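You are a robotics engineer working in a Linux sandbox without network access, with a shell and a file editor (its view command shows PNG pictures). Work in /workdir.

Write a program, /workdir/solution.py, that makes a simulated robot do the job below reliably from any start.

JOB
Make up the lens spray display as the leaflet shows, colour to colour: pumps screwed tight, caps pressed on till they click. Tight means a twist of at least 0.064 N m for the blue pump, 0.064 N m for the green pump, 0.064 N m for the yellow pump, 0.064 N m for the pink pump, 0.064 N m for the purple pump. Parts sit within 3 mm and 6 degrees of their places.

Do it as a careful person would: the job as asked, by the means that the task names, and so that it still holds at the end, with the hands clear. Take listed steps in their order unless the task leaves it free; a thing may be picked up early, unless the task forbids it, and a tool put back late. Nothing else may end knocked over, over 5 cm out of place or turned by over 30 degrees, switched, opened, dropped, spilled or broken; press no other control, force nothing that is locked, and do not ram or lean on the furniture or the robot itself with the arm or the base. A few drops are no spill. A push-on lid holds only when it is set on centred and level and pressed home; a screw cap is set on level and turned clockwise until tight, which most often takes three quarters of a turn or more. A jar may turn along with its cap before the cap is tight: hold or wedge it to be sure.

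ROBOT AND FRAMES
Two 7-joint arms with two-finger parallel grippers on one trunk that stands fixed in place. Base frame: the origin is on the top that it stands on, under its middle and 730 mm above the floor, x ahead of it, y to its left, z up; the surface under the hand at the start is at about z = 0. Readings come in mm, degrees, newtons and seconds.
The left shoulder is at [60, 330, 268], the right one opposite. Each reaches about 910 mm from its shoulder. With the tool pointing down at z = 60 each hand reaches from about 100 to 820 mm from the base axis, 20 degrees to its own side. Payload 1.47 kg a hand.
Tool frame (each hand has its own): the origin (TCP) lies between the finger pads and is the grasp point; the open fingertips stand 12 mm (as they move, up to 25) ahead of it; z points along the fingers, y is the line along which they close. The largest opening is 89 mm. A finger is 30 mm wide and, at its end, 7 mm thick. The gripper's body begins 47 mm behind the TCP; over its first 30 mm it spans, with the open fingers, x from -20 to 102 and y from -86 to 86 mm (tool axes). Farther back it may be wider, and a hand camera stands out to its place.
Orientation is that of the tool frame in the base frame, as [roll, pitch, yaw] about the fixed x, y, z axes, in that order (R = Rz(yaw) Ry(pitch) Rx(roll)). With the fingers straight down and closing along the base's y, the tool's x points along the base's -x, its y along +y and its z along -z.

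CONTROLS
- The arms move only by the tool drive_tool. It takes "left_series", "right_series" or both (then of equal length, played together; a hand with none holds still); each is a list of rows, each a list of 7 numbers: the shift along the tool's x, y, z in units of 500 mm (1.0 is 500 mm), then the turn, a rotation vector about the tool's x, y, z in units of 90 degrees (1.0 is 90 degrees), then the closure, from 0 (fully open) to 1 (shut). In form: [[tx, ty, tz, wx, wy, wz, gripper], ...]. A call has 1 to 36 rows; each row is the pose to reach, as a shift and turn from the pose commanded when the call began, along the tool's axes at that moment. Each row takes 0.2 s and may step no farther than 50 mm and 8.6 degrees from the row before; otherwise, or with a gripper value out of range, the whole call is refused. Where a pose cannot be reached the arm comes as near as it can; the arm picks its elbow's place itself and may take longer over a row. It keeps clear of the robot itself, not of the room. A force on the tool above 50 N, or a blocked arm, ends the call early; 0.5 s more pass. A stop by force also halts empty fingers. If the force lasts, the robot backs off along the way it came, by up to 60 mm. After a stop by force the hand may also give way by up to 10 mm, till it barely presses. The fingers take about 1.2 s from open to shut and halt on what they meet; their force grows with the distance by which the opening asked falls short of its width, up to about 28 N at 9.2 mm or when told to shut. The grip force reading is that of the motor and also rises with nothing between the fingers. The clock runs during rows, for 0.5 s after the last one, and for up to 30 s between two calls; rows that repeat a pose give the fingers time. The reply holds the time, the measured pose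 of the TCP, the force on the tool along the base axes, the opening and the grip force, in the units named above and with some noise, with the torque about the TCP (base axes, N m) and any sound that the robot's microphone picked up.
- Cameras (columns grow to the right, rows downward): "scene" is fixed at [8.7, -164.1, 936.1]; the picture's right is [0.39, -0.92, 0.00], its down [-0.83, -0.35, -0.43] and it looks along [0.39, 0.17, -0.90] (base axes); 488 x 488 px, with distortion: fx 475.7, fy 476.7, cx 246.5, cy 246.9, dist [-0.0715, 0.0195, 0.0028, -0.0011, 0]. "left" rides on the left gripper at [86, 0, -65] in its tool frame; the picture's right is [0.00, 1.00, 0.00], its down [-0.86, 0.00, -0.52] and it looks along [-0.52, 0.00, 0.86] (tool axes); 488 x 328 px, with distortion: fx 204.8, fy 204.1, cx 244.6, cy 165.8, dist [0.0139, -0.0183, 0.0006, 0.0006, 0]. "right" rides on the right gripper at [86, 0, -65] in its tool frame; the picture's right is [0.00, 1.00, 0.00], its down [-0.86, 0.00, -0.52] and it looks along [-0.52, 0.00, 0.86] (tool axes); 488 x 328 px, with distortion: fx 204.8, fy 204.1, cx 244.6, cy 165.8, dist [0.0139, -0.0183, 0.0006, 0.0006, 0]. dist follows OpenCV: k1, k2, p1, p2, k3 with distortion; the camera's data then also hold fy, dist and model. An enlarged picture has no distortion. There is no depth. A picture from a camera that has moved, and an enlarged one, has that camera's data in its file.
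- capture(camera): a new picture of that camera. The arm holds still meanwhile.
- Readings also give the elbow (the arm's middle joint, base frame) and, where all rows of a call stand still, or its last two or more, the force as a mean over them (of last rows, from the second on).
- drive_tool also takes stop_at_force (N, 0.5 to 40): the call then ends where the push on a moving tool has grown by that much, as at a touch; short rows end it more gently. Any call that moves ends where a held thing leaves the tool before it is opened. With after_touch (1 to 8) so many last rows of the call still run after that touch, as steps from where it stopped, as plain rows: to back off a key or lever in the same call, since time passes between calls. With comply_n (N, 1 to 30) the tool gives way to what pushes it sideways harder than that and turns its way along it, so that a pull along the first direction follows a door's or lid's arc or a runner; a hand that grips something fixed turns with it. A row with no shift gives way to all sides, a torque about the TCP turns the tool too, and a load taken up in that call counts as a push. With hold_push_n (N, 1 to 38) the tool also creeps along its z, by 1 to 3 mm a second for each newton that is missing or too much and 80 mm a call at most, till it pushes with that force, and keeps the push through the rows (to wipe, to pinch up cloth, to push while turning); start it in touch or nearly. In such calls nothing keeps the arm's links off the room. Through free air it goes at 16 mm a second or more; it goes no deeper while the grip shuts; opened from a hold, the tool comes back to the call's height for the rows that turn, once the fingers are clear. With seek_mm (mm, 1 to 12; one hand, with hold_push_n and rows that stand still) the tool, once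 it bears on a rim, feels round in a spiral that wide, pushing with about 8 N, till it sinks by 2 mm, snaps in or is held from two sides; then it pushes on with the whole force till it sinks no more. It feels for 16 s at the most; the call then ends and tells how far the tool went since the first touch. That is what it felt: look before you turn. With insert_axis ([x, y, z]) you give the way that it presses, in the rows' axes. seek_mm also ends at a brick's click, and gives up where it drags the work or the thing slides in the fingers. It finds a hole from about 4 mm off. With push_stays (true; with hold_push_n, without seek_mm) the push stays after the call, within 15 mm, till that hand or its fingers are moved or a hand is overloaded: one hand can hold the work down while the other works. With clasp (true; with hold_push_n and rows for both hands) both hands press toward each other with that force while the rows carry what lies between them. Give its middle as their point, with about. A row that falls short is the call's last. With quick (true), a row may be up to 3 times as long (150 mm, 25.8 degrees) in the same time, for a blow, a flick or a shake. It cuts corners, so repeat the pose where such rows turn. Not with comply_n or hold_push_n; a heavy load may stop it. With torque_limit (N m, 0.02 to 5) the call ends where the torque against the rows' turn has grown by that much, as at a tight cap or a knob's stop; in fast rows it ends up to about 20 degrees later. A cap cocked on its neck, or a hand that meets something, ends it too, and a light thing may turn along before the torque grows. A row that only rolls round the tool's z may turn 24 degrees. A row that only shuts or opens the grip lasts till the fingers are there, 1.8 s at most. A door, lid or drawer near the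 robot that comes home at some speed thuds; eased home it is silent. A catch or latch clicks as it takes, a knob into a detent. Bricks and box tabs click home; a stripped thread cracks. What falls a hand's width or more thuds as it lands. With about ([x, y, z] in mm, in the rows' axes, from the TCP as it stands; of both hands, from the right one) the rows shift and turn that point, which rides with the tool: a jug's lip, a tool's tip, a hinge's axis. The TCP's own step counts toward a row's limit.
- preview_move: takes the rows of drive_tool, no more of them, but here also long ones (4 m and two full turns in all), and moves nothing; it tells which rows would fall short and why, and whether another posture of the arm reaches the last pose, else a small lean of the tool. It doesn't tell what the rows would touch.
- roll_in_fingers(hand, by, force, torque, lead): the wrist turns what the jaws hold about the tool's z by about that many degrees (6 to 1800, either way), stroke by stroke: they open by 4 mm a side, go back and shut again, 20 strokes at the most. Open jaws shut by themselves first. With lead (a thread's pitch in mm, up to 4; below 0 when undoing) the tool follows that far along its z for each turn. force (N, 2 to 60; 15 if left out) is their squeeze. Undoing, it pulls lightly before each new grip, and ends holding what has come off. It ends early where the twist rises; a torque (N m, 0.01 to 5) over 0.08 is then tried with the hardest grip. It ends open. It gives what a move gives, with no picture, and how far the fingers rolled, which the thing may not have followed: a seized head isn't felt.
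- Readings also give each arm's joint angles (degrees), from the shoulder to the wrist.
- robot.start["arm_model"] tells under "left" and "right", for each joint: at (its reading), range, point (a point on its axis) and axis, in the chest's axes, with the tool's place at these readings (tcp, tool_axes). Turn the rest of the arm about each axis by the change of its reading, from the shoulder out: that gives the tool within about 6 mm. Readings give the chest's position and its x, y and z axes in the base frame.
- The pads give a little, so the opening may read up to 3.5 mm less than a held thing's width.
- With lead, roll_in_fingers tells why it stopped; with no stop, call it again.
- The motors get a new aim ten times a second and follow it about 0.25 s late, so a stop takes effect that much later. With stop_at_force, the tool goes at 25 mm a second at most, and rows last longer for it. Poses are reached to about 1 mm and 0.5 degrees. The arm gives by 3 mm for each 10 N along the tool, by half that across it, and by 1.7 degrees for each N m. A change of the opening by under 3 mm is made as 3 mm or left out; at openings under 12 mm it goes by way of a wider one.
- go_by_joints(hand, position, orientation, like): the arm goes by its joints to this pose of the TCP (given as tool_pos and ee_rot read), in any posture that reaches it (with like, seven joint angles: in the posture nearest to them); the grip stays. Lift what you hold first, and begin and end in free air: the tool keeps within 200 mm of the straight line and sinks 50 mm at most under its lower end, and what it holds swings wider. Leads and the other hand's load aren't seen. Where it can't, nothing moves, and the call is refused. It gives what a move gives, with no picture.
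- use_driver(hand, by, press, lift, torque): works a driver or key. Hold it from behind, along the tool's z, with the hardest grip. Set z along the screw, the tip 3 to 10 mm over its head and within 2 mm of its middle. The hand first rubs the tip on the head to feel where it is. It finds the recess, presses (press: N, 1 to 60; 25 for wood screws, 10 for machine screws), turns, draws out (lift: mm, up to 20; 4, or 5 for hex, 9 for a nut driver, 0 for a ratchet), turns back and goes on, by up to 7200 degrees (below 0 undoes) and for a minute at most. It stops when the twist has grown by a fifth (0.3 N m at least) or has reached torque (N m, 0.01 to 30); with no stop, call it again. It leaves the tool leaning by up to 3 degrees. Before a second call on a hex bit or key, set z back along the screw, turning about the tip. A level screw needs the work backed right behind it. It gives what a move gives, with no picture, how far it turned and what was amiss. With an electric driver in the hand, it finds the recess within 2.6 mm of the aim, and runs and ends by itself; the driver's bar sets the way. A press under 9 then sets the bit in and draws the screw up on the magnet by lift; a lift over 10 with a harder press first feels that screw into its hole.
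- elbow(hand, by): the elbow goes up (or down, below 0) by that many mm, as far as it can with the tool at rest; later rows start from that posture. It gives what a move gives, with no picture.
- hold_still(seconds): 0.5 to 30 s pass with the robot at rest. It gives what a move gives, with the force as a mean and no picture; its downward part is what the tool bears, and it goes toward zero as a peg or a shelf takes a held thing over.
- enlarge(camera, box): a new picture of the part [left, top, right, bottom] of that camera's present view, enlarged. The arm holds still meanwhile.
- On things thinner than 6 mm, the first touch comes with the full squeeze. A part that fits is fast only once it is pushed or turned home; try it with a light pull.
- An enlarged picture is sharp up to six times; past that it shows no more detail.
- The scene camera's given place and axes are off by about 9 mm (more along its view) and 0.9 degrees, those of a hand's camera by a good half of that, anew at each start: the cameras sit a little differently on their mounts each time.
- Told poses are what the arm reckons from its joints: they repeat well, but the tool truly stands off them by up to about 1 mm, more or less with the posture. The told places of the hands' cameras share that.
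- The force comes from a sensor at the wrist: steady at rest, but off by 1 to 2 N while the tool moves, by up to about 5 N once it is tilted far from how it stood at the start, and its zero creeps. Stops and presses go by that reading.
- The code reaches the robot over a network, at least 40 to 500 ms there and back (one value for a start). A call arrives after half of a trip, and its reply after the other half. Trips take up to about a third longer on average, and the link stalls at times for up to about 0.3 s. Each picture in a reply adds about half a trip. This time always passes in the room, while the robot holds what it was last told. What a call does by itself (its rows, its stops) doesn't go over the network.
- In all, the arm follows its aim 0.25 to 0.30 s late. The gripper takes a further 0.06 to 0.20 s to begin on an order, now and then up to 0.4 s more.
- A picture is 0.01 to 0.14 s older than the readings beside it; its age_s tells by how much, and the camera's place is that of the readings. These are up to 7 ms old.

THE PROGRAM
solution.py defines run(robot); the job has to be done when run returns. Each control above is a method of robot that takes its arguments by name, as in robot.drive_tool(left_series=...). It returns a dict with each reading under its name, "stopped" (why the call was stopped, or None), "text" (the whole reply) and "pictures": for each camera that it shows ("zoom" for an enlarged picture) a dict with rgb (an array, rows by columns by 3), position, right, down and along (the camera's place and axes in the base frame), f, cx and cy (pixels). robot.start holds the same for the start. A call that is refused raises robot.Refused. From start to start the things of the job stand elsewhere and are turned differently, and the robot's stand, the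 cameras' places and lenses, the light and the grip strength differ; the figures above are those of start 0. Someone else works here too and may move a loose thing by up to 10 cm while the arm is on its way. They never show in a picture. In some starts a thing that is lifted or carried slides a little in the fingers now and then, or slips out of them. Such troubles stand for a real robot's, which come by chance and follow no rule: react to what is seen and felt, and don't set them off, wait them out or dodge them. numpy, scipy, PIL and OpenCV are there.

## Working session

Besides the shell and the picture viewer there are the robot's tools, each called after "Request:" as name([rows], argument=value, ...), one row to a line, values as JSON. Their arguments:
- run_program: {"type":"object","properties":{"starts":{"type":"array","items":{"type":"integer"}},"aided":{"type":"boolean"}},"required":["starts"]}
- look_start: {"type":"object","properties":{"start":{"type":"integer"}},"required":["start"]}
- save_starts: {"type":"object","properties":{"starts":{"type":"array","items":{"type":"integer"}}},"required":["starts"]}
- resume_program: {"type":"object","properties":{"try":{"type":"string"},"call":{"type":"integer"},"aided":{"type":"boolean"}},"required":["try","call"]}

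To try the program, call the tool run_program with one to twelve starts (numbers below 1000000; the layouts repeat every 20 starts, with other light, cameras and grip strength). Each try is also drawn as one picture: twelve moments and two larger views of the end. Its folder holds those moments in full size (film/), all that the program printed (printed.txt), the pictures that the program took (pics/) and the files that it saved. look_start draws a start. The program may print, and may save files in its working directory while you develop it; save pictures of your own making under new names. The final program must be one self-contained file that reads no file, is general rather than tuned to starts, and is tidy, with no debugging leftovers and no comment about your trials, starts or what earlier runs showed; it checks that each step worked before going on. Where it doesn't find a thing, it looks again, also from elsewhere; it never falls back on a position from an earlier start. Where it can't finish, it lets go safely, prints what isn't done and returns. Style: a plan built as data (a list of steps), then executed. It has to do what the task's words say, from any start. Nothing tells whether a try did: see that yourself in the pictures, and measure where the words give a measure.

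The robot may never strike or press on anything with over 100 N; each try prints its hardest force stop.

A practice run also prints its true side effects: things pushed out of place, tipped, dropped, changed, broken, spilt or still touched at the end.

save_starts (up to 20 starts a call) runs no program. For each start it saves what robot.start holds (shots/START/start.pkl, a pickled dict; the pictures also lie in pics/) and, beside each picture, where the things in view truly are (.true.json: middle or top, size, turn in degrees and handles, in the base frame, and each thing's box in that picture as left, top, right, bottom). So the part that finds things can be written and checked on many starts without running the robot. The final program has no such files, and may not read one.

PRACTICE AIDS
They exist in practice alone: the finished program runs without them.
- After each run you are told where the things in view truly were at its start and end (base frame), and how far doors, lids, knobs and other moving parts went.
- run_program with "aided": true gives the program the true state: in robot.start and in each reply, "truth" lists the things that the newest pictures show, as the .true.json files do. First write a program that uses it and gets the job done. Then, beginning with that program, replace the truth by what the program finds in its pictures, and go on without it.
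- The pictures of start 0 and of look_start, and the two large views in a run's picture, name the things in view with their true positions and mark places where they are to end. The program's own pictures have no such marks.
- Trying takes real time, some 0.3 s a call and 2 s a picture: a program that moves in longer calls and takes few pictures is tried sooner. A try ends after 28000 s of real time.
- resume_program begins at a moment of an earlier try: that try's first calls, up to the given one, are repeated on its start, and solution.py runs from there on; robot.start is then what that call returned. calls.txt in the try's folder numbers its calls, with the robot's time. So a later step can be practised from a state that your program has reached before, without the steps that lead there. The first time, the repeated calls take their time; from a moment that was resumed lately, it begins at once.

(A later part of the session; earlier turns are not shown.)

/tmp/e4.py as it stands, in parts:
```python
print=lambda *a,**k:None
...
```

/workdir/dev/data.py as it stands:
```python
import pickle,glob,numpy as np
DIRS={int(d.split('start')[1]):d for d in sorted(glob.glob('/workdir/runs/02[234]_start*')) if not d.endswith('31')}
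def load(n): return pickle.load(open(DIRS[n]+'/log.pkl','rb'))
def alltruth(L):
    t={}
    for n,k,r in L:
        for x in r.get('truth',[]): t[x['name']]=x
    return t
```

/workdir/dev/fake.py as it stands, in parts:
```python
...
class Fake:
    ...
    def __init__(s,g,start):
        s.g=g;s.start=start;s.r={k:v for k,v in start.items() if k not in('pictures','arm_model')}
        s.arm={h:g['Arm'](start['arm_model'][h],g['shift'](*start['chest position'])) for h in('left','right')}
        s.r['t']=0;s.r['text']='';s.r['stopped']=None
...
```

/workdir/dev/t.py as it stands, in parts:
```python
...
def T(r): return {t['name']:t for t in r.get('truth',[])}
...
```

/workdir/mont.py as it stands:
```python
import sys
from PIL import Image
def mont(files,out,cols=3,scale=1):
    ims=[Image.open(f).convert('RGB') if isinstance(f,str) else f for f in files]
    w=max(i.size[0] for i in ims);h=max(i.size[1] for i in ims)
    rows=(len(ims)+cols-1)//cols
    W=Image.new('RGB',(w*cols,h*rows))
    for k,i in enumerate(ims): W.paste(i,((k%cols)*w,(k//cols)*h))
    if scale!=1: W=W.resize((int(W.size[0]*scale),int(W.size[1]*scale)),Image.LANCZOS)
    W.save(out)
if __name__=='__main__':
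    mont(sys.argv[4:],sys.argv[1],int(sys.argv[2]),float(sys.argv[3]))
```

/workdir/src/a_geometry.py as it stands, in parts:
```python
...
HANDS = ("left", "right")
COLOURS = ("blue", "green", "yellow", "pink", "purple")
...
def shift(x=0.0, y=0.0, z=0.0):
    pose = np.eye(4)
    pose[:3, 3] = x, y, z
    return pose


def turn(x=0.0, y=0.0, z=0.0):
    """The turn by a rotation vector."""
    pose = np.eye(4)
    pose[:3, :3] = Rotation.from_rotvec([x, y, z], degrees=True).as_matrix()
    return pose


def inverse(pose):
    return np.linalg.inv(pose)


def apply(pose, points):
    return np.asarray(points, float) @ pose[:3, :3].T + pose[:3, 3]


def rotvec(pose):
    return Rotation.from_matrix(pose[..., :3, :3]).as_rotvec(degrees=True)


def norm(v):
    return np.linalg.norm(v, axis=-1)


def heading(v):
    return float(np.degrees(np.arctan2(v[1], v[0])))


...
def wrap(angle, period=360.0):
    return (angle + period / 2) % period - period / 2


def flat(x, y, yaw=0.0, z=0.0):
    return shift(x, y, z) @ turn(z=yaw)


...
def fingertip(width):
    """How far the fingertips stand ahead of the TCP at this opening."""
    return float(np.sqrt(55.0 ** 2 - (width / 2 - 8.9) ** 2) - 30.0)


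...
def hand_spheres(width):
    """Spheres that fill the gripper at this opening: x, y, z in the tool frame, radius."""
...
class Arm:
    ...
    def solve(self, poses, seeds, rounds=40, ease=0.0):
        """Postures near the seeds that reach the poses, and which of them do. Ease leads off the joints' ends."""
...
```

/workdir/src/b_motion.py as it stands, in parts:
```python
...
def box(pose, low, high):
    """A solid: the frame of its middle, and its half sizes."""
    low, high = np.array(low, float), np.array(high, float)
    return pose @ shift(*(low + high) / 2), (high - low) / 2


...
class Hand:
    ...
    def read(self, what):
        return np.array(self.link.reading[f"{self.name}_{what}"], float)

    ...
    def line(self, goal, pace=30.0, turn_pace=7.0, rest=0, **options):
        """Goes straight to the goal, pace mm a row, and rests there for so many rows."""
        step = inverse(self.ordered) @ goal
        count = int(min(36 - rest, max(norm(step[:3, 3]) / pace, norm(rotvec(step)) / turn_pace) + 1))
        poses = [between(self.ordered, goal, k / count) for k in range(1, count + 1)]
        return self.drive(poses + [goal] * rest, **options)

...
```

View /workdir/pics/a.png

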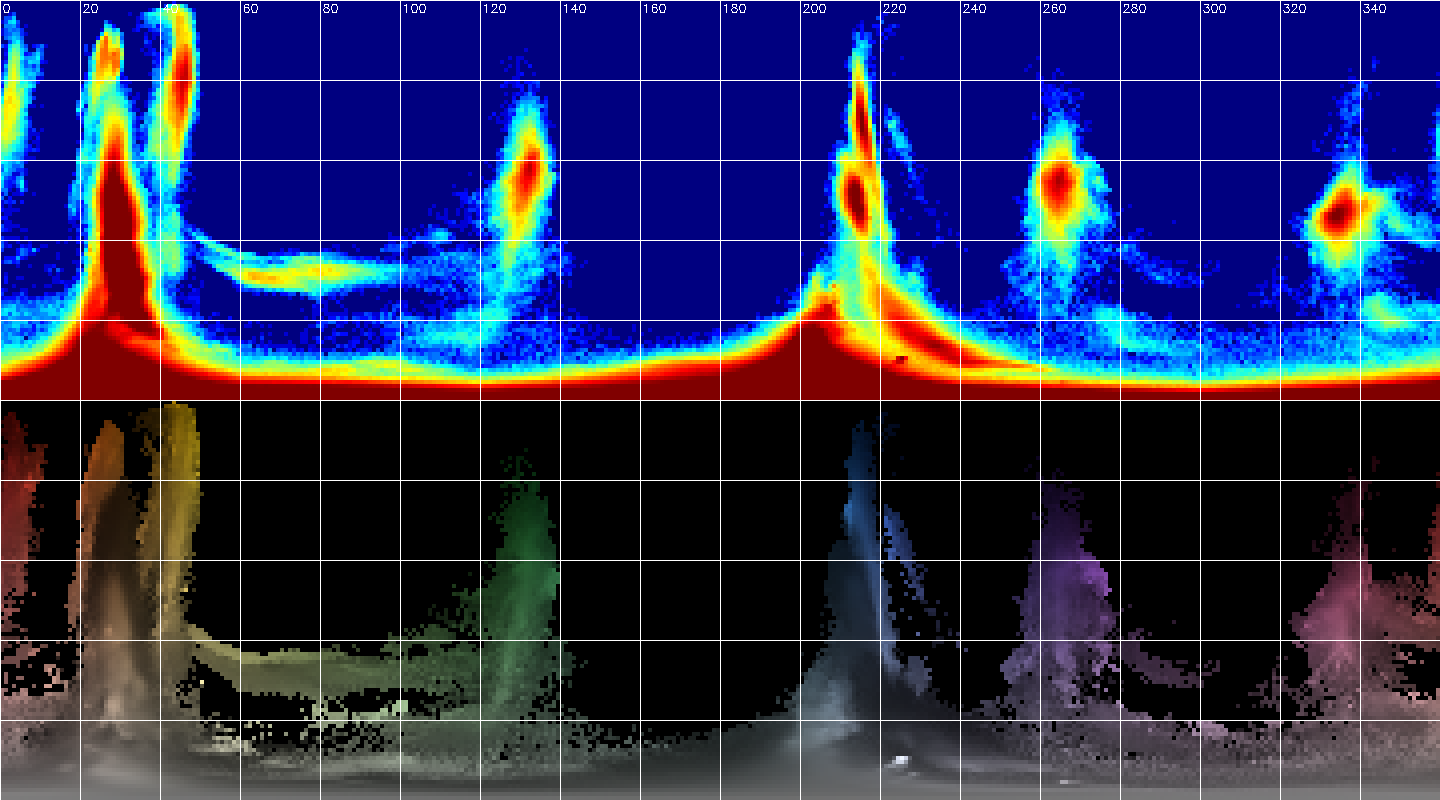

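```bash
cd /workdir; cat > src/c_vision.py <<'E'


# ---------------------------------------------------------------- pictures

# Hue, the difference in hue at which a tint has faded out, and the saturation at which it is full.
TINTS = {"blue": (215, 26, 0.55), "green": (131, 45, 0.42), "yellow": (49, 14, 0.62), "pink": (334, 30, 0.38),
         "purple": (265, 32, 0.42), "wood": (28, 14, 0.35), "navy": (213, 26, 0.42)}
LAYERS = (*TINTS, "white", "dark")


def twist(six):
    """A small move: three shifts and three turns."""
    return shift(*six[:3]) @ turn(*six[3:])


class View:
    """A picture from a hand's camera, split into layers that tell how well each pixel fits a tint."""

    def __init__(self, picture, hand):
        self.hand, self.tool, self.width = hand, hand.pose, hand.width
        self.told = shift(*picture["position"])
        self.told[:3, :3] = Rotation.from_matrix(
            np.transpose([picture[axis] for axis in ("right", "down", "along")])).as_matrix()
        self.focal, self.centre = picture["f"], np.array([picture["cx"], picture["cy"]])
        rgb = np.asarray(picture["rgb"], np.float32)
        if "dist" in picture:
            lens = np.array([[self.focal, 0, picture["cx"]], [0, picture["fy"], picture["cy"]], [0, 0, 1]])
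            plain = np.array([[self.focal, 0, picture["cx"]], [0, self.focal, picture["cy"]], [0, 0, 1]])
            maps = cv2.initUndistortRectifyMap(lens, np.array(picture["dist"], float), None, plain,
                                               rgb.shape[1::-1], cv2.CV_32FC1)
            rgb = cv2.remap(rgb, *maps, cv2.INTER_CUBIC, borderMode=cv2.BORDER_REPLICATE).clip(0)
        rgb = cv2.GaussianBlur(rgb, (0, 0), 0.7) + 1
        if hand.cast is None:
            ratios = (rgb / rgb[..., 1:2])[rgb[..., 1] > 50]
            hand.cast = np.median(ratios[abs(ratios - 1).max(1) < 0.2], 0)
        self.rgb = rgb / hand.cast
        hue, saturation, value = cv2.split(cv2.cvtColor(self.rgb, cv2.COLOR_RGB2HSV))
        saturation *= value / (value + 3)
        layers = [np.clip(2 - 2 * abs(wrap(hue - middle)) / spread, 0, 1)
                  * np.clip((saturation / full - 0.35) / 0.65, 0, 1) for middle, spread, full in TINTS.values()]
        layers += [2.5 * np.log(self.rgb.min(2) + 8), -1.5 * np.log(value + 8)]
        self.layers = np.array(layers, np.float16)
        self.blind = self.fingers()

    @property
    def pose(self):
        return self.told @ self.hand.mount

    def pixels(self, local):
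        """Where points in the camera's frame appear."""
        return self.centre + self.focal * local[..., :2] / np.maximum(local[..., 2:], 1)

    def fingers(self):
        """The pixels that the hand's own fingers hide, and the picture's rim."""
        blind = np.ones(self.rgb.shape[:2], np.uint8)
        blind[2:-2, 2:-2] = 0
        spheres = hand_spheres(round(self.width))
        spheres = spheres[(spheres[:, 3] < 11) & (abs(spheres[:, 0]) < 20)]
        local = apply(inverse(self.pose) @ self.tool, spheres[:, :3])
        for pixel, depth, radius in zip(self.pixels(local), local[:, 2], spheres[:, 3]):
            if depth > 25:
                cv2.circle(blind, pixel.round().astype(int).tolist(), int((radius + 1.5) * self.focal / depth), 1, -1)
        return blind.astype(bool)

    def cells(self, pixels):
        """The rows and columns nearest to the pixels."""
        height, width = self.blind.shape
        return (np.clip(pixels[..., 1] + 0.5, 0, height - 1).astype(int),
                np.clip(pixels[..., 0] + 0.5, 0, width - 1).astype(int))

    def sees(self, points, solids=()):
        """Which points lie in the picture with nothing in front of them."""
        seen = ~self.blind[self.cells(self.pixels(apply(inverse(self.pose), points)))]
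        for pose, half in solids:
            if seen.any():
                to_solid = inverse(pose)
                eye = apply(to_solid, self.pose[:3, 3])
                rays = apply(to_solid, points[seen]) - eye + 1e-9
                faces = (np.array([-half, half]) - eye)[:, None] / rays
                enter, leave = faces.min(0).max(1), faces.max(0).min(1)
                seen[seen] = (enter > leave) | (enter > 1 - 3 / norm(rays)) | (leave < 0)
        return seen


# ---------------------------------------------------------------- outlines

@dataclass
class Edges:
    """Points on the edges of a shape. An edge shows where its own face is seen and the face beyond it is not."""
    point: np.ndarray
    along: np.ndarray
    face: np.ndarray
    beyond: np.ndarray
    layer: np.ndarray

    def __add__(self, other):
        return Edges(*(np.concatenate(pair) for pair in zip(vars(self).values(), vars(other).values())))

    def moved(self, pose):
        turned = (v @ pose[:3, :3].T for v in (self.along, self.face, self.beyond))
        return Edges(apply(pose, self.point), *turned, self.layer)

    def shown(self, view, poses, solids=()):
        """The edge points that show at each of the poses: which pose, which point, its place in the camera's
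        frame and the way out of its face in the picture."""
        to_camera = inverse(view.pose) @ poses
        eyes = inverse(to_camera)[:, :3, 3]
        own = eyes @ self.face.T > (self.point * self.face).sum(1)
        which, index = np.nonzero(own & (eyes @ self.beyond.T < (self.point * self.beyond).sum(1)))
        local = np.einsum("nab,nb->na", to_camera[which, :3, :3], self.point[index]) + to_camera[which, :3, 3]
        seen = view.sees(apply(view.pose, local), solids)
        which, index, local = which[seen], index[seen], local[seen]
        out = np.cross(local, np.einsum("nab,nb->na", to_camera[which, :3, :3], self.along[index]))[:, :2]
        return which, index, local, out / (norm(out)[:, None] + 1e-9)


def edge(a, b, face, beyond, tint, spacing):
    """The edge from a to b, which runs anticlockwise round its face."""
    count = max(1, round(norm(b - a) / spacing))
    points = a + (np.arange(count)[:, None] + 0.5) / count * (b - a)
    return Edges(points, *(np.tile(v, (count, 1)) for v in ((b - a) / norm(b - a), face, beyond)),
                 np.full(count, LAYERS.index(tint)))


def joined(parts):
    return sum(parts[1:], parts[0])


def mark(corners, z, tint, spacing=5):
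    """A patch of a tint that faces up."""
    up, ring = np.array([0, 0, 1.0]), np.c_[corners, np.full(len(corners), z)]
    return joined([edge(a, b, up, -up, tint, spacing) for a, b in zip(ring, np.roll(ring, -1, 0))])


def prism(corners, low, high, tint, spacing=4, ends="both"):
    """An upright prism; ends tells which of its rims are free: "low", "high", "both" or "none"."""
    up = np.array([0, 0, 1.0])
    foot, top = (np.c_[corners, np.full(len(corners), z)] for z in (low, high))
    sides = np.cross(foot - np.roll(foot, 1, 0), up)
    sides /= norm(sides)[:, None]
    lines = [(foot[k - 1], top[k - 1], sides[k - 1], sides[k]) for k in range(len(foot))]
    lines += [(top[k - 1], top[k], up, sides[k]) for k in range(len(foot)) if ends in ("high", "both")]
    lines += [(foot[k], foot[k - 1], -up, sides[k]) for k in range(len(foot)) if ends in ("low", "both")]
    return joined([edge(a, b, one, two, tint, spacing) + edge(b, a, two, one, tint, spacing)
                   for a, b, one, two in lines])


def circle(radius, x=0.0, y=0.0, count=16):
    angles = np.arange(count) * 2 * np.pi / count
    return np.c_[np.cos(angles), np.sin(angles)] * radius * (1 + 3.3 / count ** 2) + (x, y)


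def oblong(length, width, x=0.0, y=0.0):
    return np.array([(1, -1), (1, 1), (-1, 1), (-1, -1)]) * (length / 2, width / 2) + (x, y)


# ---------------------------------------------------------------- matching outlines to pictures

def likeness(views, edges, poses, solids=(), give=1.5):
    """For each pose, how well the outline fits the pictures, from 0 to 1. It may be off by give mm."""
    total, weight = np.zeros(len(poses)), np.zeros(len(poses))
    for view in views:
        which, index, local, out = edges.shown(view, poses, solids)
        scale = view.focal / norm(local)
        pixels, step = view.pixels(local), out * np.maximum(1.2, give * scale)[:, None]
        inner, outer = view.cells(pixels - step), view.cells(pixels + 1.5 * step)
        contrast = np.clip(view.layers[(edges.layer[index], *inner)] - view.layers[(edges.layer[index], *outer)], -1, 1)
        worth = np.minimum(scale, 2) ** 2 * ~view.blind[outer]
        total += np.bincount(which, contrast * worth, len(poses))
        weight += np.bincount(which, worth, len(poses))
    return total / (weight + 8)


def sightings(view, edges, pose, reach, solids=()):
    """Looks for each edge within reach mm of where it should be. For those that are found: the model's point,
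    the normal of the plane of sight on which it lies, in the camera's frame, and how sure that is in mm."""
    _, index, local, out = edges.shown(view, pose[None], solids)
    scale = view.focal / norm(local)
    step = np.maximum(0.4, reach * scale / 10)
    pixels = view.pixels(local)[:, None] + out[:, None] * (step[:, None] * np.arange(-15, 16))[..., None]
    if not len(index):
        return np.zeros((0, 3)), np.zeros((0, 3)), np.zeros(0)
    colours = cv2.remap(view.rgb, pixels.astype(np.float32), None, cv2.INTER_LINEAR, borderMode=cv2.BORDER_REPLICATE)
    slope = norm(gaussian_filter1d(colours, 1.0, axis=1, order=1))[:, 4:-4]
    cells = view.cells(pixels)
    tint = view.layers[(edges.layer[index][:, None], *cells)].astype(float)
    fall = np.clip(tint[:, :-8] - tint[:, 8:], 0, 1) * ~(view.blind[cells][:, :-8] | view.blind[cells][:, 8:])
    peak = (slope[:, 1:-1] >= slope[:, :-2]) & (slope[:, 1:-1] > slope[:, 2:])
    merit = peak * (fall * np.sqrt(slope))[:, 1:-1] * (1 - 0.005 * np.arange(-10, 11) ** 2)
    rows, best = np.arange(len(index)), merit.argmax(1) + 1
    before, here, after = (slope[rows, best + k] for k in (-1, 0, 1))
    offset = best - 11 + 0.5 * (before - after) / np.minimum(before - 2 * here + after, -1e-9)
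    found = (merit.max(1) > 0) & (fall[rows, best] > 0.15)
    place = (pixels[:, 15] + out * (step * offset)[:, None] - view.centre)[found] / view.focal
    planes = np.c_[out[found], -(out[found] * place).sum(1)]
    return edges.point[index[found]], planes / norm(planes)[:, None], np.hypot(0.35 / scale[found], 0.12)


def misfit(view, pose, points, planes):
    """How far the points are off their planes of sight, and how that changes with a twist of the thing
    and with a twist of the camera."""
    to_camera = inverse(view.pose) @ pose
    local, normals = apply(to_camera, points), planes @ to_camera[:3, :3]
    return ((local * planes).sum(1), np.c_[normals, np.radians(np.cross(points, normals))],
            -np.c_[planes, np.radians(np.cross(local, planes))])


def settle(gaps, slopes, spread, play, done):
    """The change that best closes the gaps, outliers aside. Play tells how far each unknown may lie from
    its first guess, and done how far it has gone already."""
    play, change = np.maximum(play, 1e-4), np.zeros(len(play))
    for _ in range(6):
        weights = 1 / (spread ** 2 + (gaps + slopes @ change) ** 2)
        change = np.linalg.solve((slopes.T * weights) @ slopes + np.diag(play ** -2),
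                                 -(slopes.T * weights) @ gaps - done / play ** 2)
    return change


def fit(views, edges, pose, play, reaches=(6, 4, 2.5, 1.5), solids=()):
    """Moves the pose till the outline lies on the edges in the pictures."""
    done = np.zeros(6)
    for reach in reaches:
        rows = []
        for view in views:
            points, planes, spread = sightings(view, edges, pose, reach, solids)
            rows.append((*misfit(view, pose, points, planes)[:2], np.hypot(spread, reach / 8)))
        change = settle(*map(np.concatenate, zip(*rows)), np.array(play, float), done)
        pose, done = pose @ twist(change), done + change
    return pose


GRID = 4.0
TABLE_X, TABLE_Y = np.arange(-40, 760, GRID), np.arange(-560, 560, GRID)


def plan_view(views, tint, z, solids=()):
    """How much the views agree that there is a tint at this height, over the whole table."""
    points = np.stack(np.meshgrid(TABLE_X, TABLE_Y, [z]), -1).reshape(-1, 3)
    total, weight = np.zeros(len(points)), np.zeros(len(points))
    for view in views:
        seen = view.sees(points, solids)
        local = apply(inverse(view.pose), points[seen])
        worth = (view.focal / norm(local)) ** 2 * ((view.pose[2, 3] - z) / norm(local)) ** 2
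        total[seen] += worth * view.layers[(LAYERS.index(tint), *view.cells(view.pixels(local)))]
        weight[seen] += worth
    return (total / (weight + 0.02)).reshape(len(TABLE_Y), -1).astype(np.float32)


def spots(plan, length, width, count, rim=10):
    """The level poses at which an oblong of this size stands out most in a plan view."""
    span = np.arange(-(n := int((length / 2 + width / 2 + rim) / GRID)), n + 1) * GRID
    x, y = np.meshgrid(span, span)
    yaws = np.arange(0, 180, 180 if length == width else 4)
    scores = []
    for angle in np.radians(yaws):
        out = np.maximum(abs(x * np.cos(angle) + y * np.sin(angle)) - length / 2,
                         abs(y * np.cos(angle) - x * np.sin(angle)) - width / 2)
        inner, outer = out <= 0, (out > 0) & (out <= rim)
        scores.append(cv2.filter2D(plan, -1, inner / inner.sum() - 0.6 * outer / outer.sum()))
    best = np.max(scores, 0)
    rows, columns = np.nonzero((best == cv2.dilate(best, np.ones((7, 7)))) & (best > 0.05))
    order = np.argsort(-best[rows, columns])[:count]
    yaw = yaws[np.argmax(scores, 0)]
    return [flat(TABLE_X[c], TABLE_Y[r], yaw[r, c]) for r, c in zip(rows[order], columns[order])]
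E
cat > src/d_models.py <<'E'


# ---------------------------------------------------------------- the things

ON_TABLE = (20, 20, 0, 0, 0, 20)

BLOCK_HEIGHT = 28.0
POCKET_FLOOR = 8.0
POCKETS = {colour: shift(50.0 * (k - 2), -12, POCKET_FLOOR) for k, colour in enumerate(COLOURS)}
SLOT = shift(0, 27, 8)
BLOCK = joined([mark(oblong(29, 29, pocket[0, 3], -12), BLOCK_HEIGHT, "dark", 4)
                + mark(oblong(29, 9, pocket[0, 3], -33.5), BLOCK_HEIGHT, colour, 6)
                for colour, pocket in POCKETS.items()]
               + [mark(oblong(203, 4.4, 0, 27), BLOCK_HEIGHT, "dark", 8),
                  prism(oblong(260, 80), 0, BLOCK_HEIGHT, "wood", 16)])
E
cat > dev/off.py <<'E'
"""offline helpers: exec the sources, build views from logs"""
import sys,glob,time;sys.path[:0]=['/workdir/dev','/workdir']
for f in sorted(glob.glob('/workdir/src/[a-z]_*.py')): exec(compile(open(f).read(),f,'exec'))
from data import *
from mont import mont
from PIL import Image
np.set_printoptions(precision=2,suppress=True,linewidth=200)
class FH:
    def __init__(s,name): s.name=name;s.mount=np.eye(4);s.cast=None
    def set(s,r):
        s.pose=shift(*r[s.name+'_tool_pos']);s.pose[:3,:3]=Rotation.from_euler('xyz',r[s.name+'_ee_rot'],degrees=True).as_matrix();s.width=r[s.name+'_gripper_width']
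def views_of(L,H=None):
    H=H or {n:FH(n) for n in HANDS};out=[];last=None
    for i,(a,k,r) in enumerate(L):
        if 'left_tool_pos' in r: last=r
        if a in('capture','enlarge') and k['camera']!='scene':
            h=H[k['camera']];h.set(last);v=View(list(r['pictures'].values())[0],h);v.box=k.get('box');v.i=i;v.truth={t['name']:t for t in r.get('truth',[])};out.append(v)
    return H,out
def draw(v,items,scale=2,solids=(),reach=None,gain=1.3):
    im=np.clip(255*(v.rgb/255)**(1/gain),0,255).astype(np.uint8);im[v.blind,0]=np.minimum(im[v.blind,0].astype(int)+25,255)
    im=cv2.resize(im,None,fx=scale,fy=scale,interpolation=cv2.INTER_CUBIC)
    for e,p in items:
        _,i,loc,out=e.shown(v,p[None],solids)
        for u,o in zip(v.pixels(loc),out):
            a=(u+.5)*scale-.5;cv2.line(im,tuple((a*16).astype(int).tolist()),tuple(((a+o*2.5)*16).astype(int).tolist()),(255,0,0),1,cv2.LINE_AA,4)
    return Image.fromarray(im)
def tpose(t): return flat(t['centre'][0],t['centre'][1],t['yaw'])
E
cat > /tmp/t1.py <<'E'
exec(open('/workdir/dev/off.py').read())
for n in (20,24):
    L=load(n);t0=time.time();H,V=views_of(L);T=alltruth(L);print('views',time.time()-t0)
    W=[v for v in V if v.box is None]
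    t0=time.time();pl=plan_view(W,'wood',28);S=spots(pl,260,80,4);print(time.time()-t0,[(s[:2,3],heading(s[:,0])) for s in S],T['counter block'])
    ims=[draw(v,[(BLOCK,tpose(T['counter block']))]) for v in W[1:3]+W[6:8]]
mont(ims,'pics/a.png',2)
E
python3 /tmp/t1.py
```

```text
views 0.7835228443145752
0.17179322242736816 [(array([368., -52.]), 92.0), (array([520., -84.]), 88.0), (array([536., 452.]), 96.00000000000001), (array([536., 472.]), 96.00000000000001)] {'name': 'counter block', 'centre': [361.0, -54.0, 14.0], 'size': [260.0, 80.0, 28.0], 'yaw': -88.0, 'tilt': 0, 'foot_top_z': [0.0, 28.0]}
views 0.7090718746185303
0.16390395164489746 [(array([340.,  24.]), 92.0), (array([460.,  40.]), 88.0), (array([460.,  12.]), 92.0), (array([ 340., -444.]), 0.0)] {'name': 'counter block', 'centre': [330.0, 20.0, 14.0], 'size': [260.0, 80.0, 28.0], 'yaw': -90.0, 'tilt': 0, 'foot_top_z': [0.0, 28.0]}
```

View /workdir/pics/a.png

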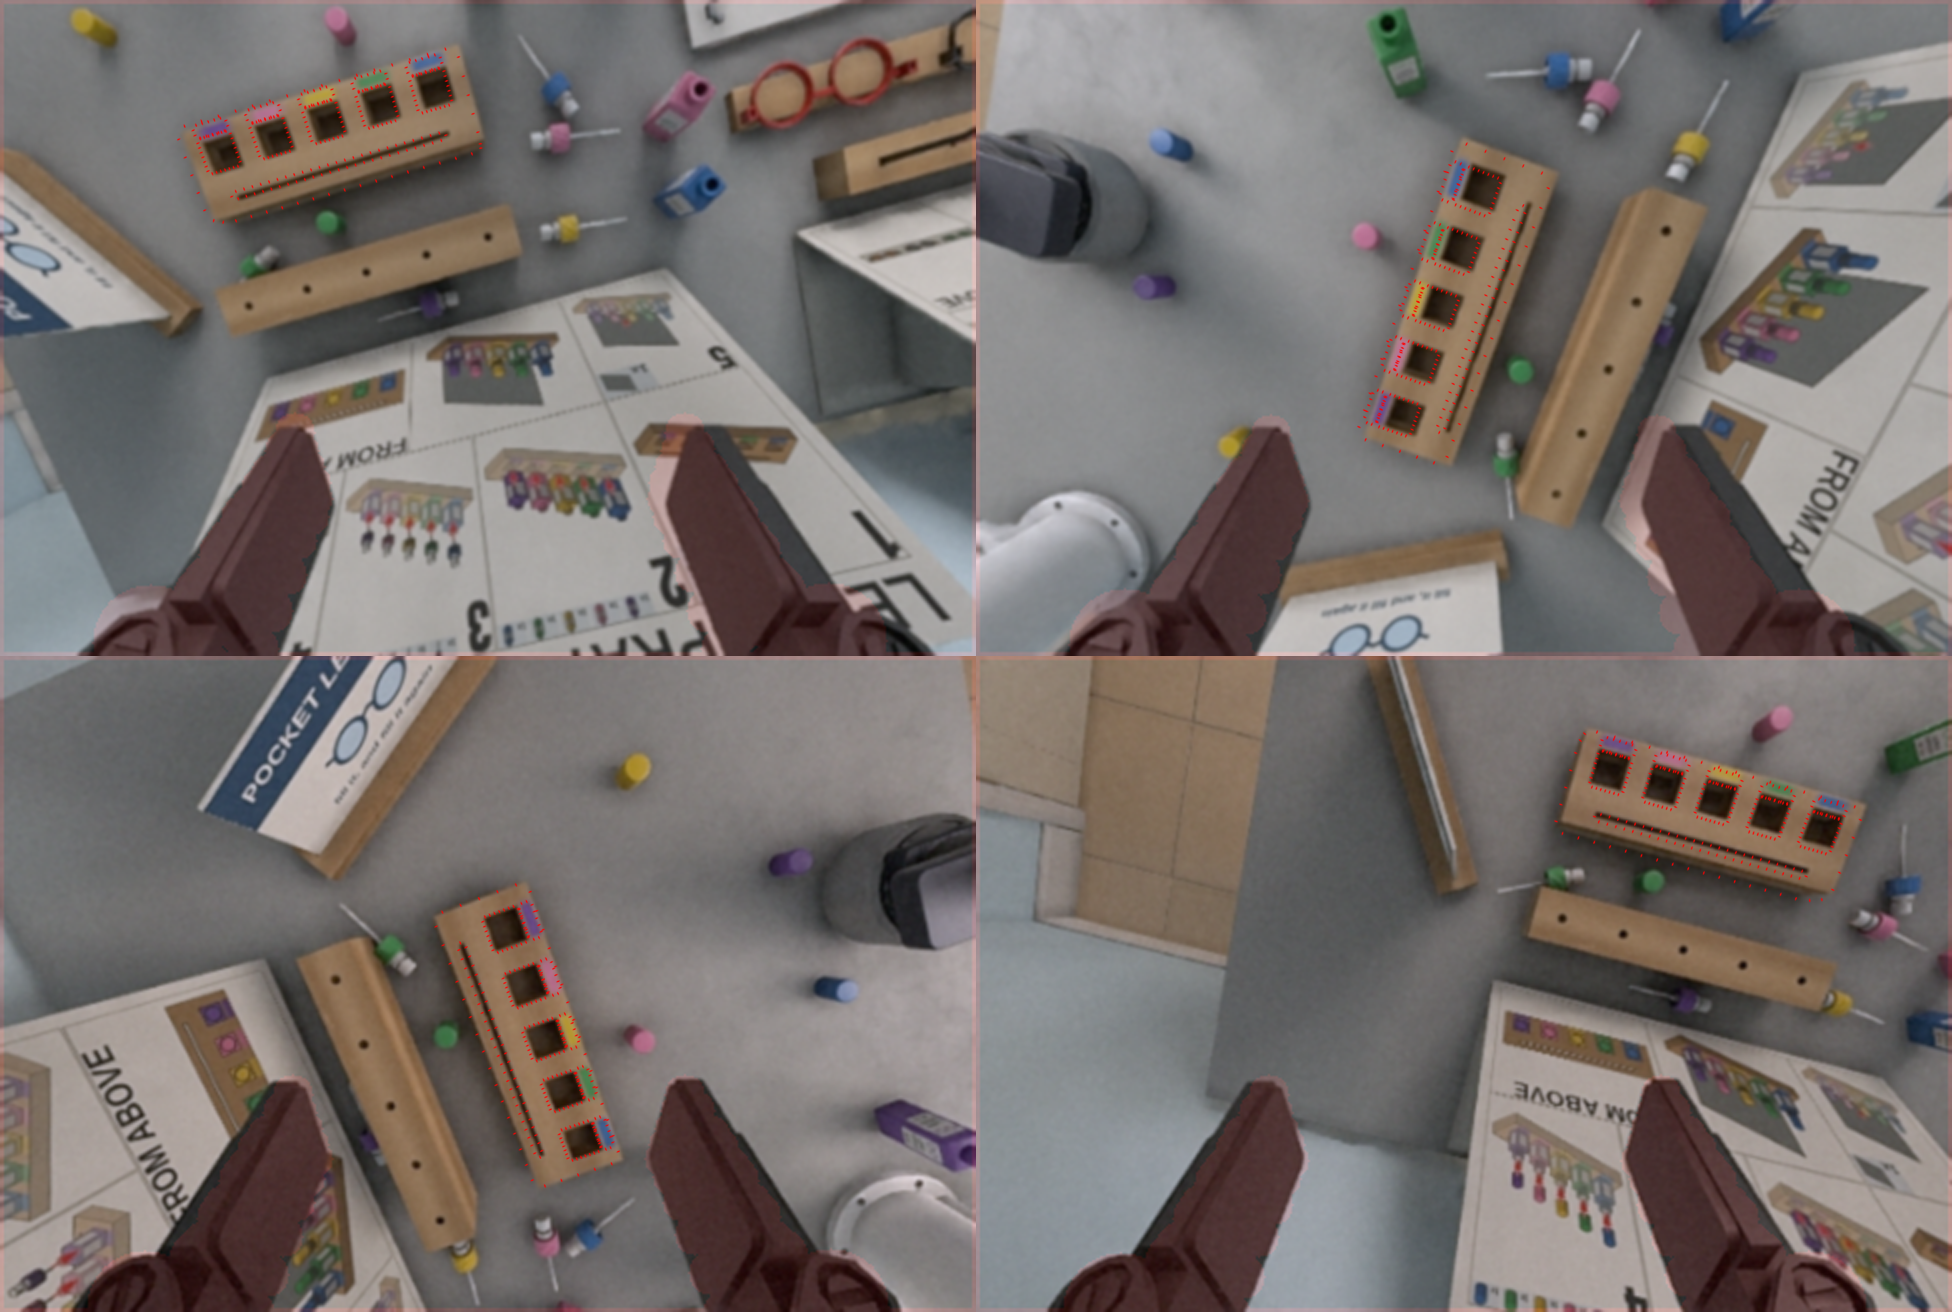

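```bash
cd /workdir; cat > src/e_finding.py <<'E'


# ---------------------------------------------------------------- finding things

def around(pose, far, step, yaws=(0,)):
    """Level poses on a grid round a pose."""
    span = np.arange(-far, far + step / 2, step)
    return np.array([pose @ flat(x, y, yaw) for x, y, yaw in product(span, span, yaws)])


def best_of(views, edges, poses, solids=(), give=3.0):
    scores = likeness(views, edges, poses, solids, give)
    return poses[scores.argmax()], scores.max()


def calibrate(views, guess):
    """Finds how the cameras sit on the hands, from how they see the block; gives the block's pose."""
    seen = {}
    for k, view in enumerate(views):
        pose, score = best_of([view], BLOCK, around(guess, 15, 5, (-3, 0, 3)))
        pose = fit([view], BLOCK, pose, (20, 20, 8, 1.5, 1.5, 20), (5, 3, 2))
        if score > 0.2 and likeness([view], BLOCK, pose[None])[0] > 0.5:
            seen[k] = pose
    hands = list({view.hand.name: view.hand for view in views}.values())
    block, done = guess, np.zeros(6 + 6 * len(hands) + 6 * len(seen))
    play = np.r_[50, 50, 0.3, 0, 0, 50, np.tile((5, 5, 5, 0.8, 0.8, 0.8), len(hands)), np.zeros(6 * len(seen))]
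    for reach in (2, 2, 2, 1.5, 1.5):
        rows = []
        for k, pose in seen.items():
            points, planes, spread = sightings(views[k], BLOCK, pose, reach)
            gaps, by_block, by_camera = misfit(views[k], block, points, planes)
            slopes = np.zeros((len(gaps), len(play)))
            first = 6 + 6 * hands.index(views[k].hand)
            slopes[:, :6], slopes[:, first:first + 6] = by_block, by_camera
            rows.append((gaps, slopes, 2 * spread))
        change = settle(*map(np.concatenate, zip(*rows)), play, done)
        done, block = done + change, block @ twist(change[:6])
        for k, hand in enumerate(hands):
            before = [view.pose for view in views]
            hand.mount = hand.mount @ twist(change[6 + 6 * k:12 + 6 * k])
            seen = {j: views[j].pose @ inverse(before[j]) @ pose for j, pose in seen.items()}
    return block, seen
E
cat > /tmp/t1.py <<'E'
exec(open('/workdir/dev/off.py').read())
out={}
for n in DIRS:
    L=load(n);H,V=views_of(L);T=alltruth(L)
    V=[v for v in V if v.box is None or v.box[1]==0]
    W=[v for v in V if v.box is None]
    t0=time.time();pl=plan_view(W,'wood',28);S=spots(pl,260,80,3)
    c=[best_of(W,BLOCK,around(s,5,5,(0,180)),give=4) for s in S];g=max(c,key=lambda x:x[1])[0]
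    b,seen=calibrate(V,g)
    d=np.array([(inverse(b)@fit([V[k]],BLOCK,b,(5,5,0,0,0,5),(2,1.5)))[:2,3] for k in seen])
    t=tpose(T['counter block']);e=inverse(t)@b
    print(n,np.array([x[1] for x in c]),len(seen),'err',b[:3,3]-t[:3,3],round(heading(e[:,0]),1),'view rms',d.std(0),*[np.r_[h.mount[:3,3],rotvec(h.mount)] for h in H.values()],round(time.time()-t0,1))
    out[n]=({k:h.mount for k,h in H.items()},b)
pickle.dump(out,open('/tmp/cal0.pkl','wb'))
E
python3 /tmp/t1.py
```

```text
20 [0.45 0.02 0.02] 18 err [-0.9   0.63 -0.03] -0.1 view rms [0.35 0.4 ] [-5.28 -0.33  1.38  0.03  0.11 -0.27] [-3.28  3.05 -6.6   0.07 -0.21 -0.21] 1.2
21 [0.33 0.02 0.06] 17 err [-0.5   1.    0.04] 0.1 view rms [0.71 0.46] [ 3.3   3.21  3.85  0.21 -0.11  0.13] [-0.85 -2.43 -8.2   0.53 -0.42 -0.01] 1.1
23 [0.46 0.04 0.04] 19 err [0.41 0.84 0.11] -0.2 view rms [1.05 0.6 ] [-2.54 -2.23  8.01  0.6   0.35  0.12] [1.87 7.15 1.37 0.27 0.55 0.38] 1.1
28 [0.46 0.   0.01] 19 err [-0.64  0.67 -0.07] -0.2 view rms [0.38 0.23] [ 1.79  1.95 -2.94 -0.21 -0.31  0.14] [ 0.15  2.82 -1.31  0.49  0.79  0.04] 1.2
22 [0.28 0.03 0.03] 19 err [-0.6   0.51  0.13] 0.0 view rms [0.28 0.27] [ 1.17 -1.04  0.67  0.57 -0.45  0.17] [-0.27 -5.54 -2.41 -0.07  0.56  0.43] 1.0
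24 [0.34 0.   0.01] 19 err [0.33 0.02 0.04] -0.1 view rms [0.32 0.34] [ 0.4   1.25  5.92  0.1  -1.08  0.62] [ 1.63  0.52  1.42  0.03 -0.46  0.53] 1.1
25 [0.39 0.02 0.02] 17 err [-0.4   0.85 -0.04] -0.1 view rms [0.35 0.32] [-4.15  0.99  2.84  0.27 -0.06 -0.05] [-2.58 -3.97 -0.76  0.1   0.22 -0.03] 1.1
26 [ 0.63 -0.01  0.06] 19 err [-0.75  0.15  0.02] 0.2 view rms [0.53 0.56] [ 0.54 -3.67  2.5  -0.36  0.01  0.19] [ 1.39  0.38 -6.88 -0.39 -0.46  0.05] 1.2
27 [ 0.49 -0.    0.26] 18 err [-0.42 -0.74  0.28] 0.4 view rms [0.54 0.27] [-0.58  2.3  -1.61 -0.64  0.17 -0.13] [ 1.62  1.87  0.81  0.12 -0.59  0.33] 1.1
29 [0.19 0.01 0.01] 18 err [-2.56  0.16  0.24] 0.2 view rms [0.9  0.25] [-4.73 -3.    3.51 -0.14  0.3  -0.11] [ 5.89 -1.17  6.32 -0.46 -0.35 -0.27] 1.3
30 [ 0.57 -0.01 -0.01] 17 err [-0.36  0.92  0.1 ] -0.4 view rms [0.3  0.24] [-1.23  1.49  4.75  0.05  0.38 -0.25] [-2.77 -4.24  5.79 -0.11  0.2  -0.16] 1.2
32 [ 0.2  -0.02  0.05] 19 err [-0.01 -0.28  0.12] -0.5 view rms [0.35 0.26] [ 5.5  -4.49 13.38  0.37 -0.11 -0.67] [-4.35  1.88  1.19 -0.36  0.27  0.35] 1.1
33 [ 0.58 -0.01  0.06] 18 err [ 0.09 -0.2  -0.01] -0.4 view rms [0.37 0.35] [ 1.2   1.81  6.15  0.39  0.21 -0.77] [-0.27  2.01 -0.01  0.22 -0.15  0.09] 1.1
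34 [0.01 0.01 0.3 ] 17 err [-0.18 -0.86 -0.01] -0.2 view rms [0.37 0.21] [-3.13  1.05  0.79  0.02 -0.14 -0.15] [ 7.14 -2.17 -0.29 -0.46  0.59 -0.08] 0.9
35 [0.56 0.04 0.23] 19 err [ 0.02 -0.29 -0.3 ] -0.5 view rms [0.25 0.26] [  2.03  -3.61 -11.74  -0.18   0.33   0.1 ] [-2.63 -0.24 -1.41  0.04  0.35  0.09] 1.1
36 [0.28 0.02 0.01] 19 err [ 0.23 -0.02  0.05] -0.1 view rms [0.71 0.43] [-2.32 -2.07  7.31  0.37 -0.47 -0.23] [-5.72  3.6   0.17  0.16 -0.17  0.13] 1.1
37 [ 0.29 -0.    0.  ] 17 err [ 0.22 -0.41  0.05] 0.0 view rms [0.53 0.4 ] [-1.98 -4.69 10.12  0.19 -0.62  0.17] [-2.26 -1.1  -4.58 -0.43  0.2  -0.03] 1.0
38 [ 0.59 -0.03  0.03] 17 err [ 0.21  0.54 -0.03] 0.1 view rms [0.35 0.29] [-5.83  0.37 -7.66 -0.15  0.46 -0.57] [-1.28  0.93  1.45  0.5  -0.4  -0.52] 1.0
39 [ 0.47 -0.    0.04] 18 err [-0.55  0.29  0.11] -0.2 view rms [0.48 0.35] [ 2.99 -1.5   8.35 -0.41  0.33 -0.21] [ 4.21  1.71  0.93  0.37 -0.42  0.15] 0.9
```

```bash
cd /workdir; cat > /tmp/t2.py <<'E'
exec(open('/workdir/dev/off.py').read())
cal=pickle.load(open('/tmp/cal0.pkl','rb'))
ims=[]
def fing(w):
    t=fingertip(w);e=prism(oblong(30,7,0,w/2+3.5),t-40,t,'dark',2);return e+e.moved(turn(z=180))
for n in (20,28):
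    L=load(n);H,V=views_of(L)
    for k in H:H[k].mount=cal[n][0][k]
    for v in [v for v in V if v.box and v.box[1]>0][:2]:
        v.blind[:]=0;ims.append(draw(v,[(fing(v.width),v.tool)],gain=2))
mont(ims,'pics/a.png',2)
E
python3 /tmp/t2.py
```

```text
(no output)
```

View /workdir/pics/a.png

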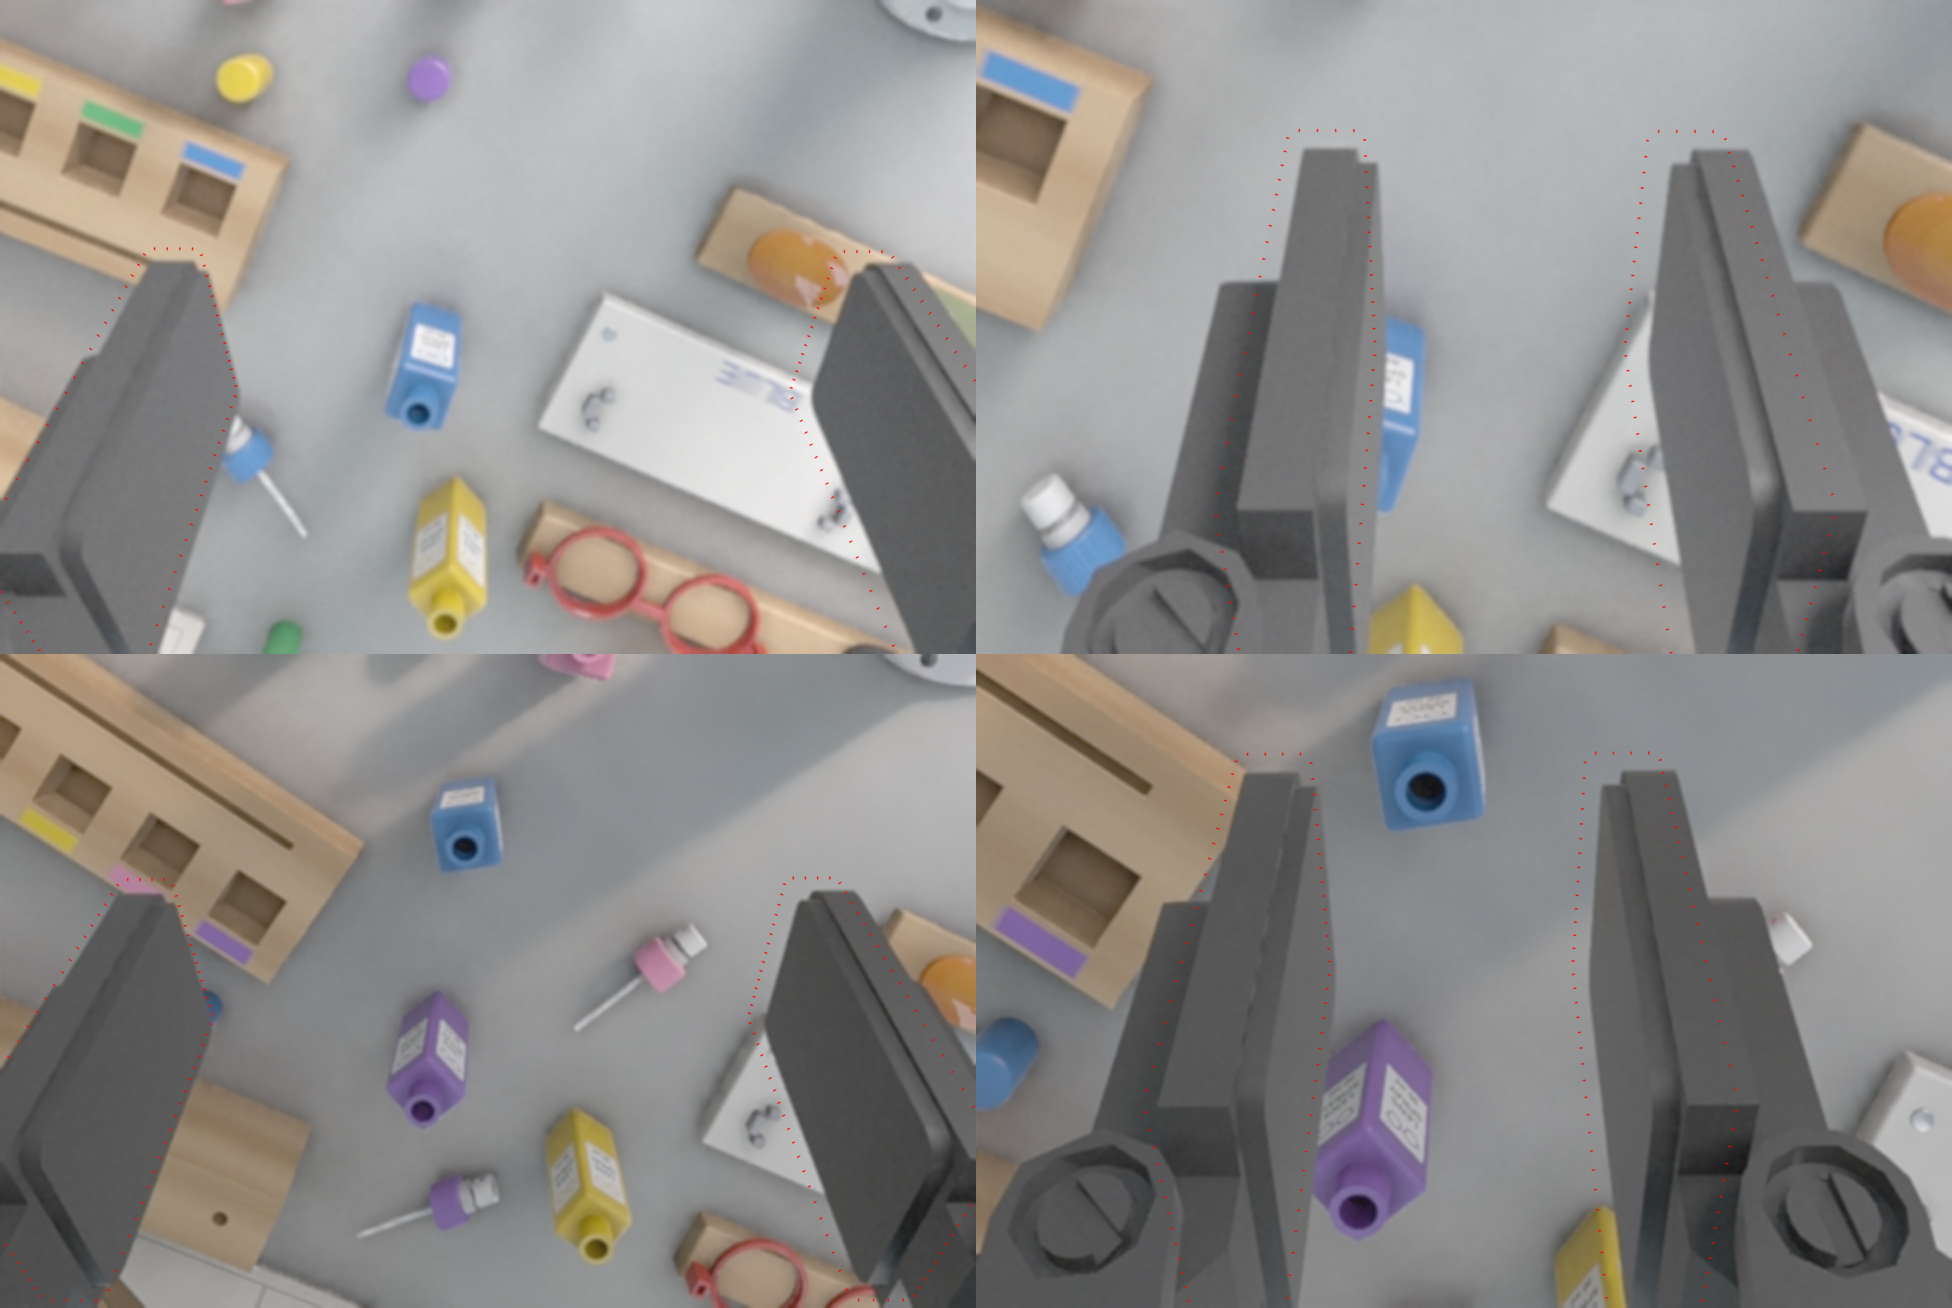

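```bash
cd /workdir; cat > /tmp/t2.py <<'E'
exec(open('/workdir/dev/off.py').read())
cal=pickle.load(open('/tmp/cal0.pkl','rb'))
def fing(w,p):
    t=fingertip(w);y=w/2;A=np.array;X,Y,Z=np.eye(3)
    e=[edge(A([14.5,y+6.3,t+p[0]]),A([14.5,y+2.7,t+p[0]]),X,-X,'dark',.5),
       edge(A([14.5,y+7+p[1],t-11]),A([14.5,y+7+p[1],t-2]),X,-X,'dark',1),
       edge(A([10,y+p[2],t-2]),A([-10,y+p[2],t-2]),-Y,Y,'dark',2),
       edge(A([-14,y+p[3],t-5]),A([-14,y+p[3],t-25]),-Y,Y,'dark',2)]
    m=lambda e:Edges(e.point*(1,-1,1),-e.along*(1,-1,1),e.face*(1,-1,1),e.beyond*(1,-1,1),e.layer)
    return e+[m(x) for x in e]
def fing(w,p,_f=fing): 
    o=_f(w,p)
    for e in o[:2]+o[4:6]: e.along=-e.along
    return o
R=[];ims=[]
for n in DIRS:
    L=load(n);H,V=views_of(L)
    for k in H:H[k].mount=cal[n][0][k]
    for v in [v for v in V if v.box and v.box[1]>0]:
        v.blind[2:-2,2:-2]=0;es=fing(v.width,[0,0,0,0]);r=[]
        q=fit([v],joined(es),v.tool,(0,5,5,0,0,0),(4,3,2,1))
        for e in es:
            P,pl,s=sightings(v,e,q,1.5);r.append(np.median(misfit(v,v.tool,P,pl)[0]) if len(P)>2 else np.nan)
        R.append(r);print(n,v.hand.name[0],round(v.width,1),np.array(r)) if n<24 else 0
        if n==20: ims.append(draw(v,[(joined(es),q)],gain=2))
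R=np.array(R)
for k in range(4): print(np.nanmedian(R[k::4],0),np.nanstd(R[k::4],0))
mont(ims,'pics/a.png',2,.7)
E
python3 /tmp/t2.py
```

```text
20 l 88.8 [ 0.24   nan  1.44  1.52   nan   nan -1.46 -1.74]
20 l 27.6 [  nan   nan  1.92  1.77   nan   nan -1.57 -1.65]
20 r 88.8 [  nan   nan  0.23 -0.17   nan   nan -0.64 -0.99]
20 r 27.6 [  nan   nan  0.6   0.47   nan   nan -0.48 -0.61]
21 l 88.8 [  nan   nan  0.85  0.51 -0.54   nan -0.9  -1.62]
21 l 27.6 [  nan   nan  1.15  1.     nan   nan -0.99 -1.26]
21 r 88.8 [-0.17   nan  3.75  2.45   nan   nan -2.2  -3.94]
21 r 27.6 [  nan   nan  3.57  3.08   nan   nan -3.21 -3.67]
23 l 88.8 [  nan   nan -2.05 -2.44   nan   nan  1.94  2.36]
23 l 27.9 [  nan   nan -2.32 -2.39   nan   nan  2.49  2.61]
23 r 88.8 [ 0.87   nan -0.74 -1.65   nan   nan  0.6   0.05]
23 r 27.6 [  nan -0.08 -0.7  -0.97   nan   nan  0.86  0.61]
22 l 88.9 [  nan   nan -0.77 -1.68   nan   nan  1.35  0.73]
22 l 27.7 [  nan   nan -1.15 -1.39   nan   nan  1.56  1.33]
22 r 88.9 [  nan   nan -1.22 -0.3    nan   nan -0.41  0.92]
22 r 27.7 [  nan   nan -0.87 -0.56  2.24   nan  0.25  0.65]
[ 0.     nan  0.14 -0.46  0.41  0.26 -0.16 -0.54] [0.44  nan 0.99 1.24 0.39 0.   1.28 1.2 ]
[ 1.42  1.37  0.14 -0.07 -0.69  0.54  0.16  0.06] [0.   0.39 1.13 0.98 1.05 0.46 0.98 1.  ]
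[ 0.13   nan  0.04 -0.44   nan   nan -0.07 -0.78] [0.63  nan 1.2  1.03  nan  nan 0.96 1.35]
[-0.54  0.51 -0.07 -0.14  0.84   nan -0.43 -0.31] [0.49 0.68 1.22 1.13 0.81  nan 1.09 1.18]/tmp/t2.py:27: RuntimeWarning: All-NaN slice encountered
  for k in range(4): print(np.nanmedian(R[k::4],0),np.nanstd(R[k::4],0))
numpy/lib/_nanfunctions_impl.py:2015: RuntimeWarning: Degrees of freedom <= 0 for slice.
  var = nanvar(a, axis=axis, dtype=dtype, out=out, ddof=ddof,
```

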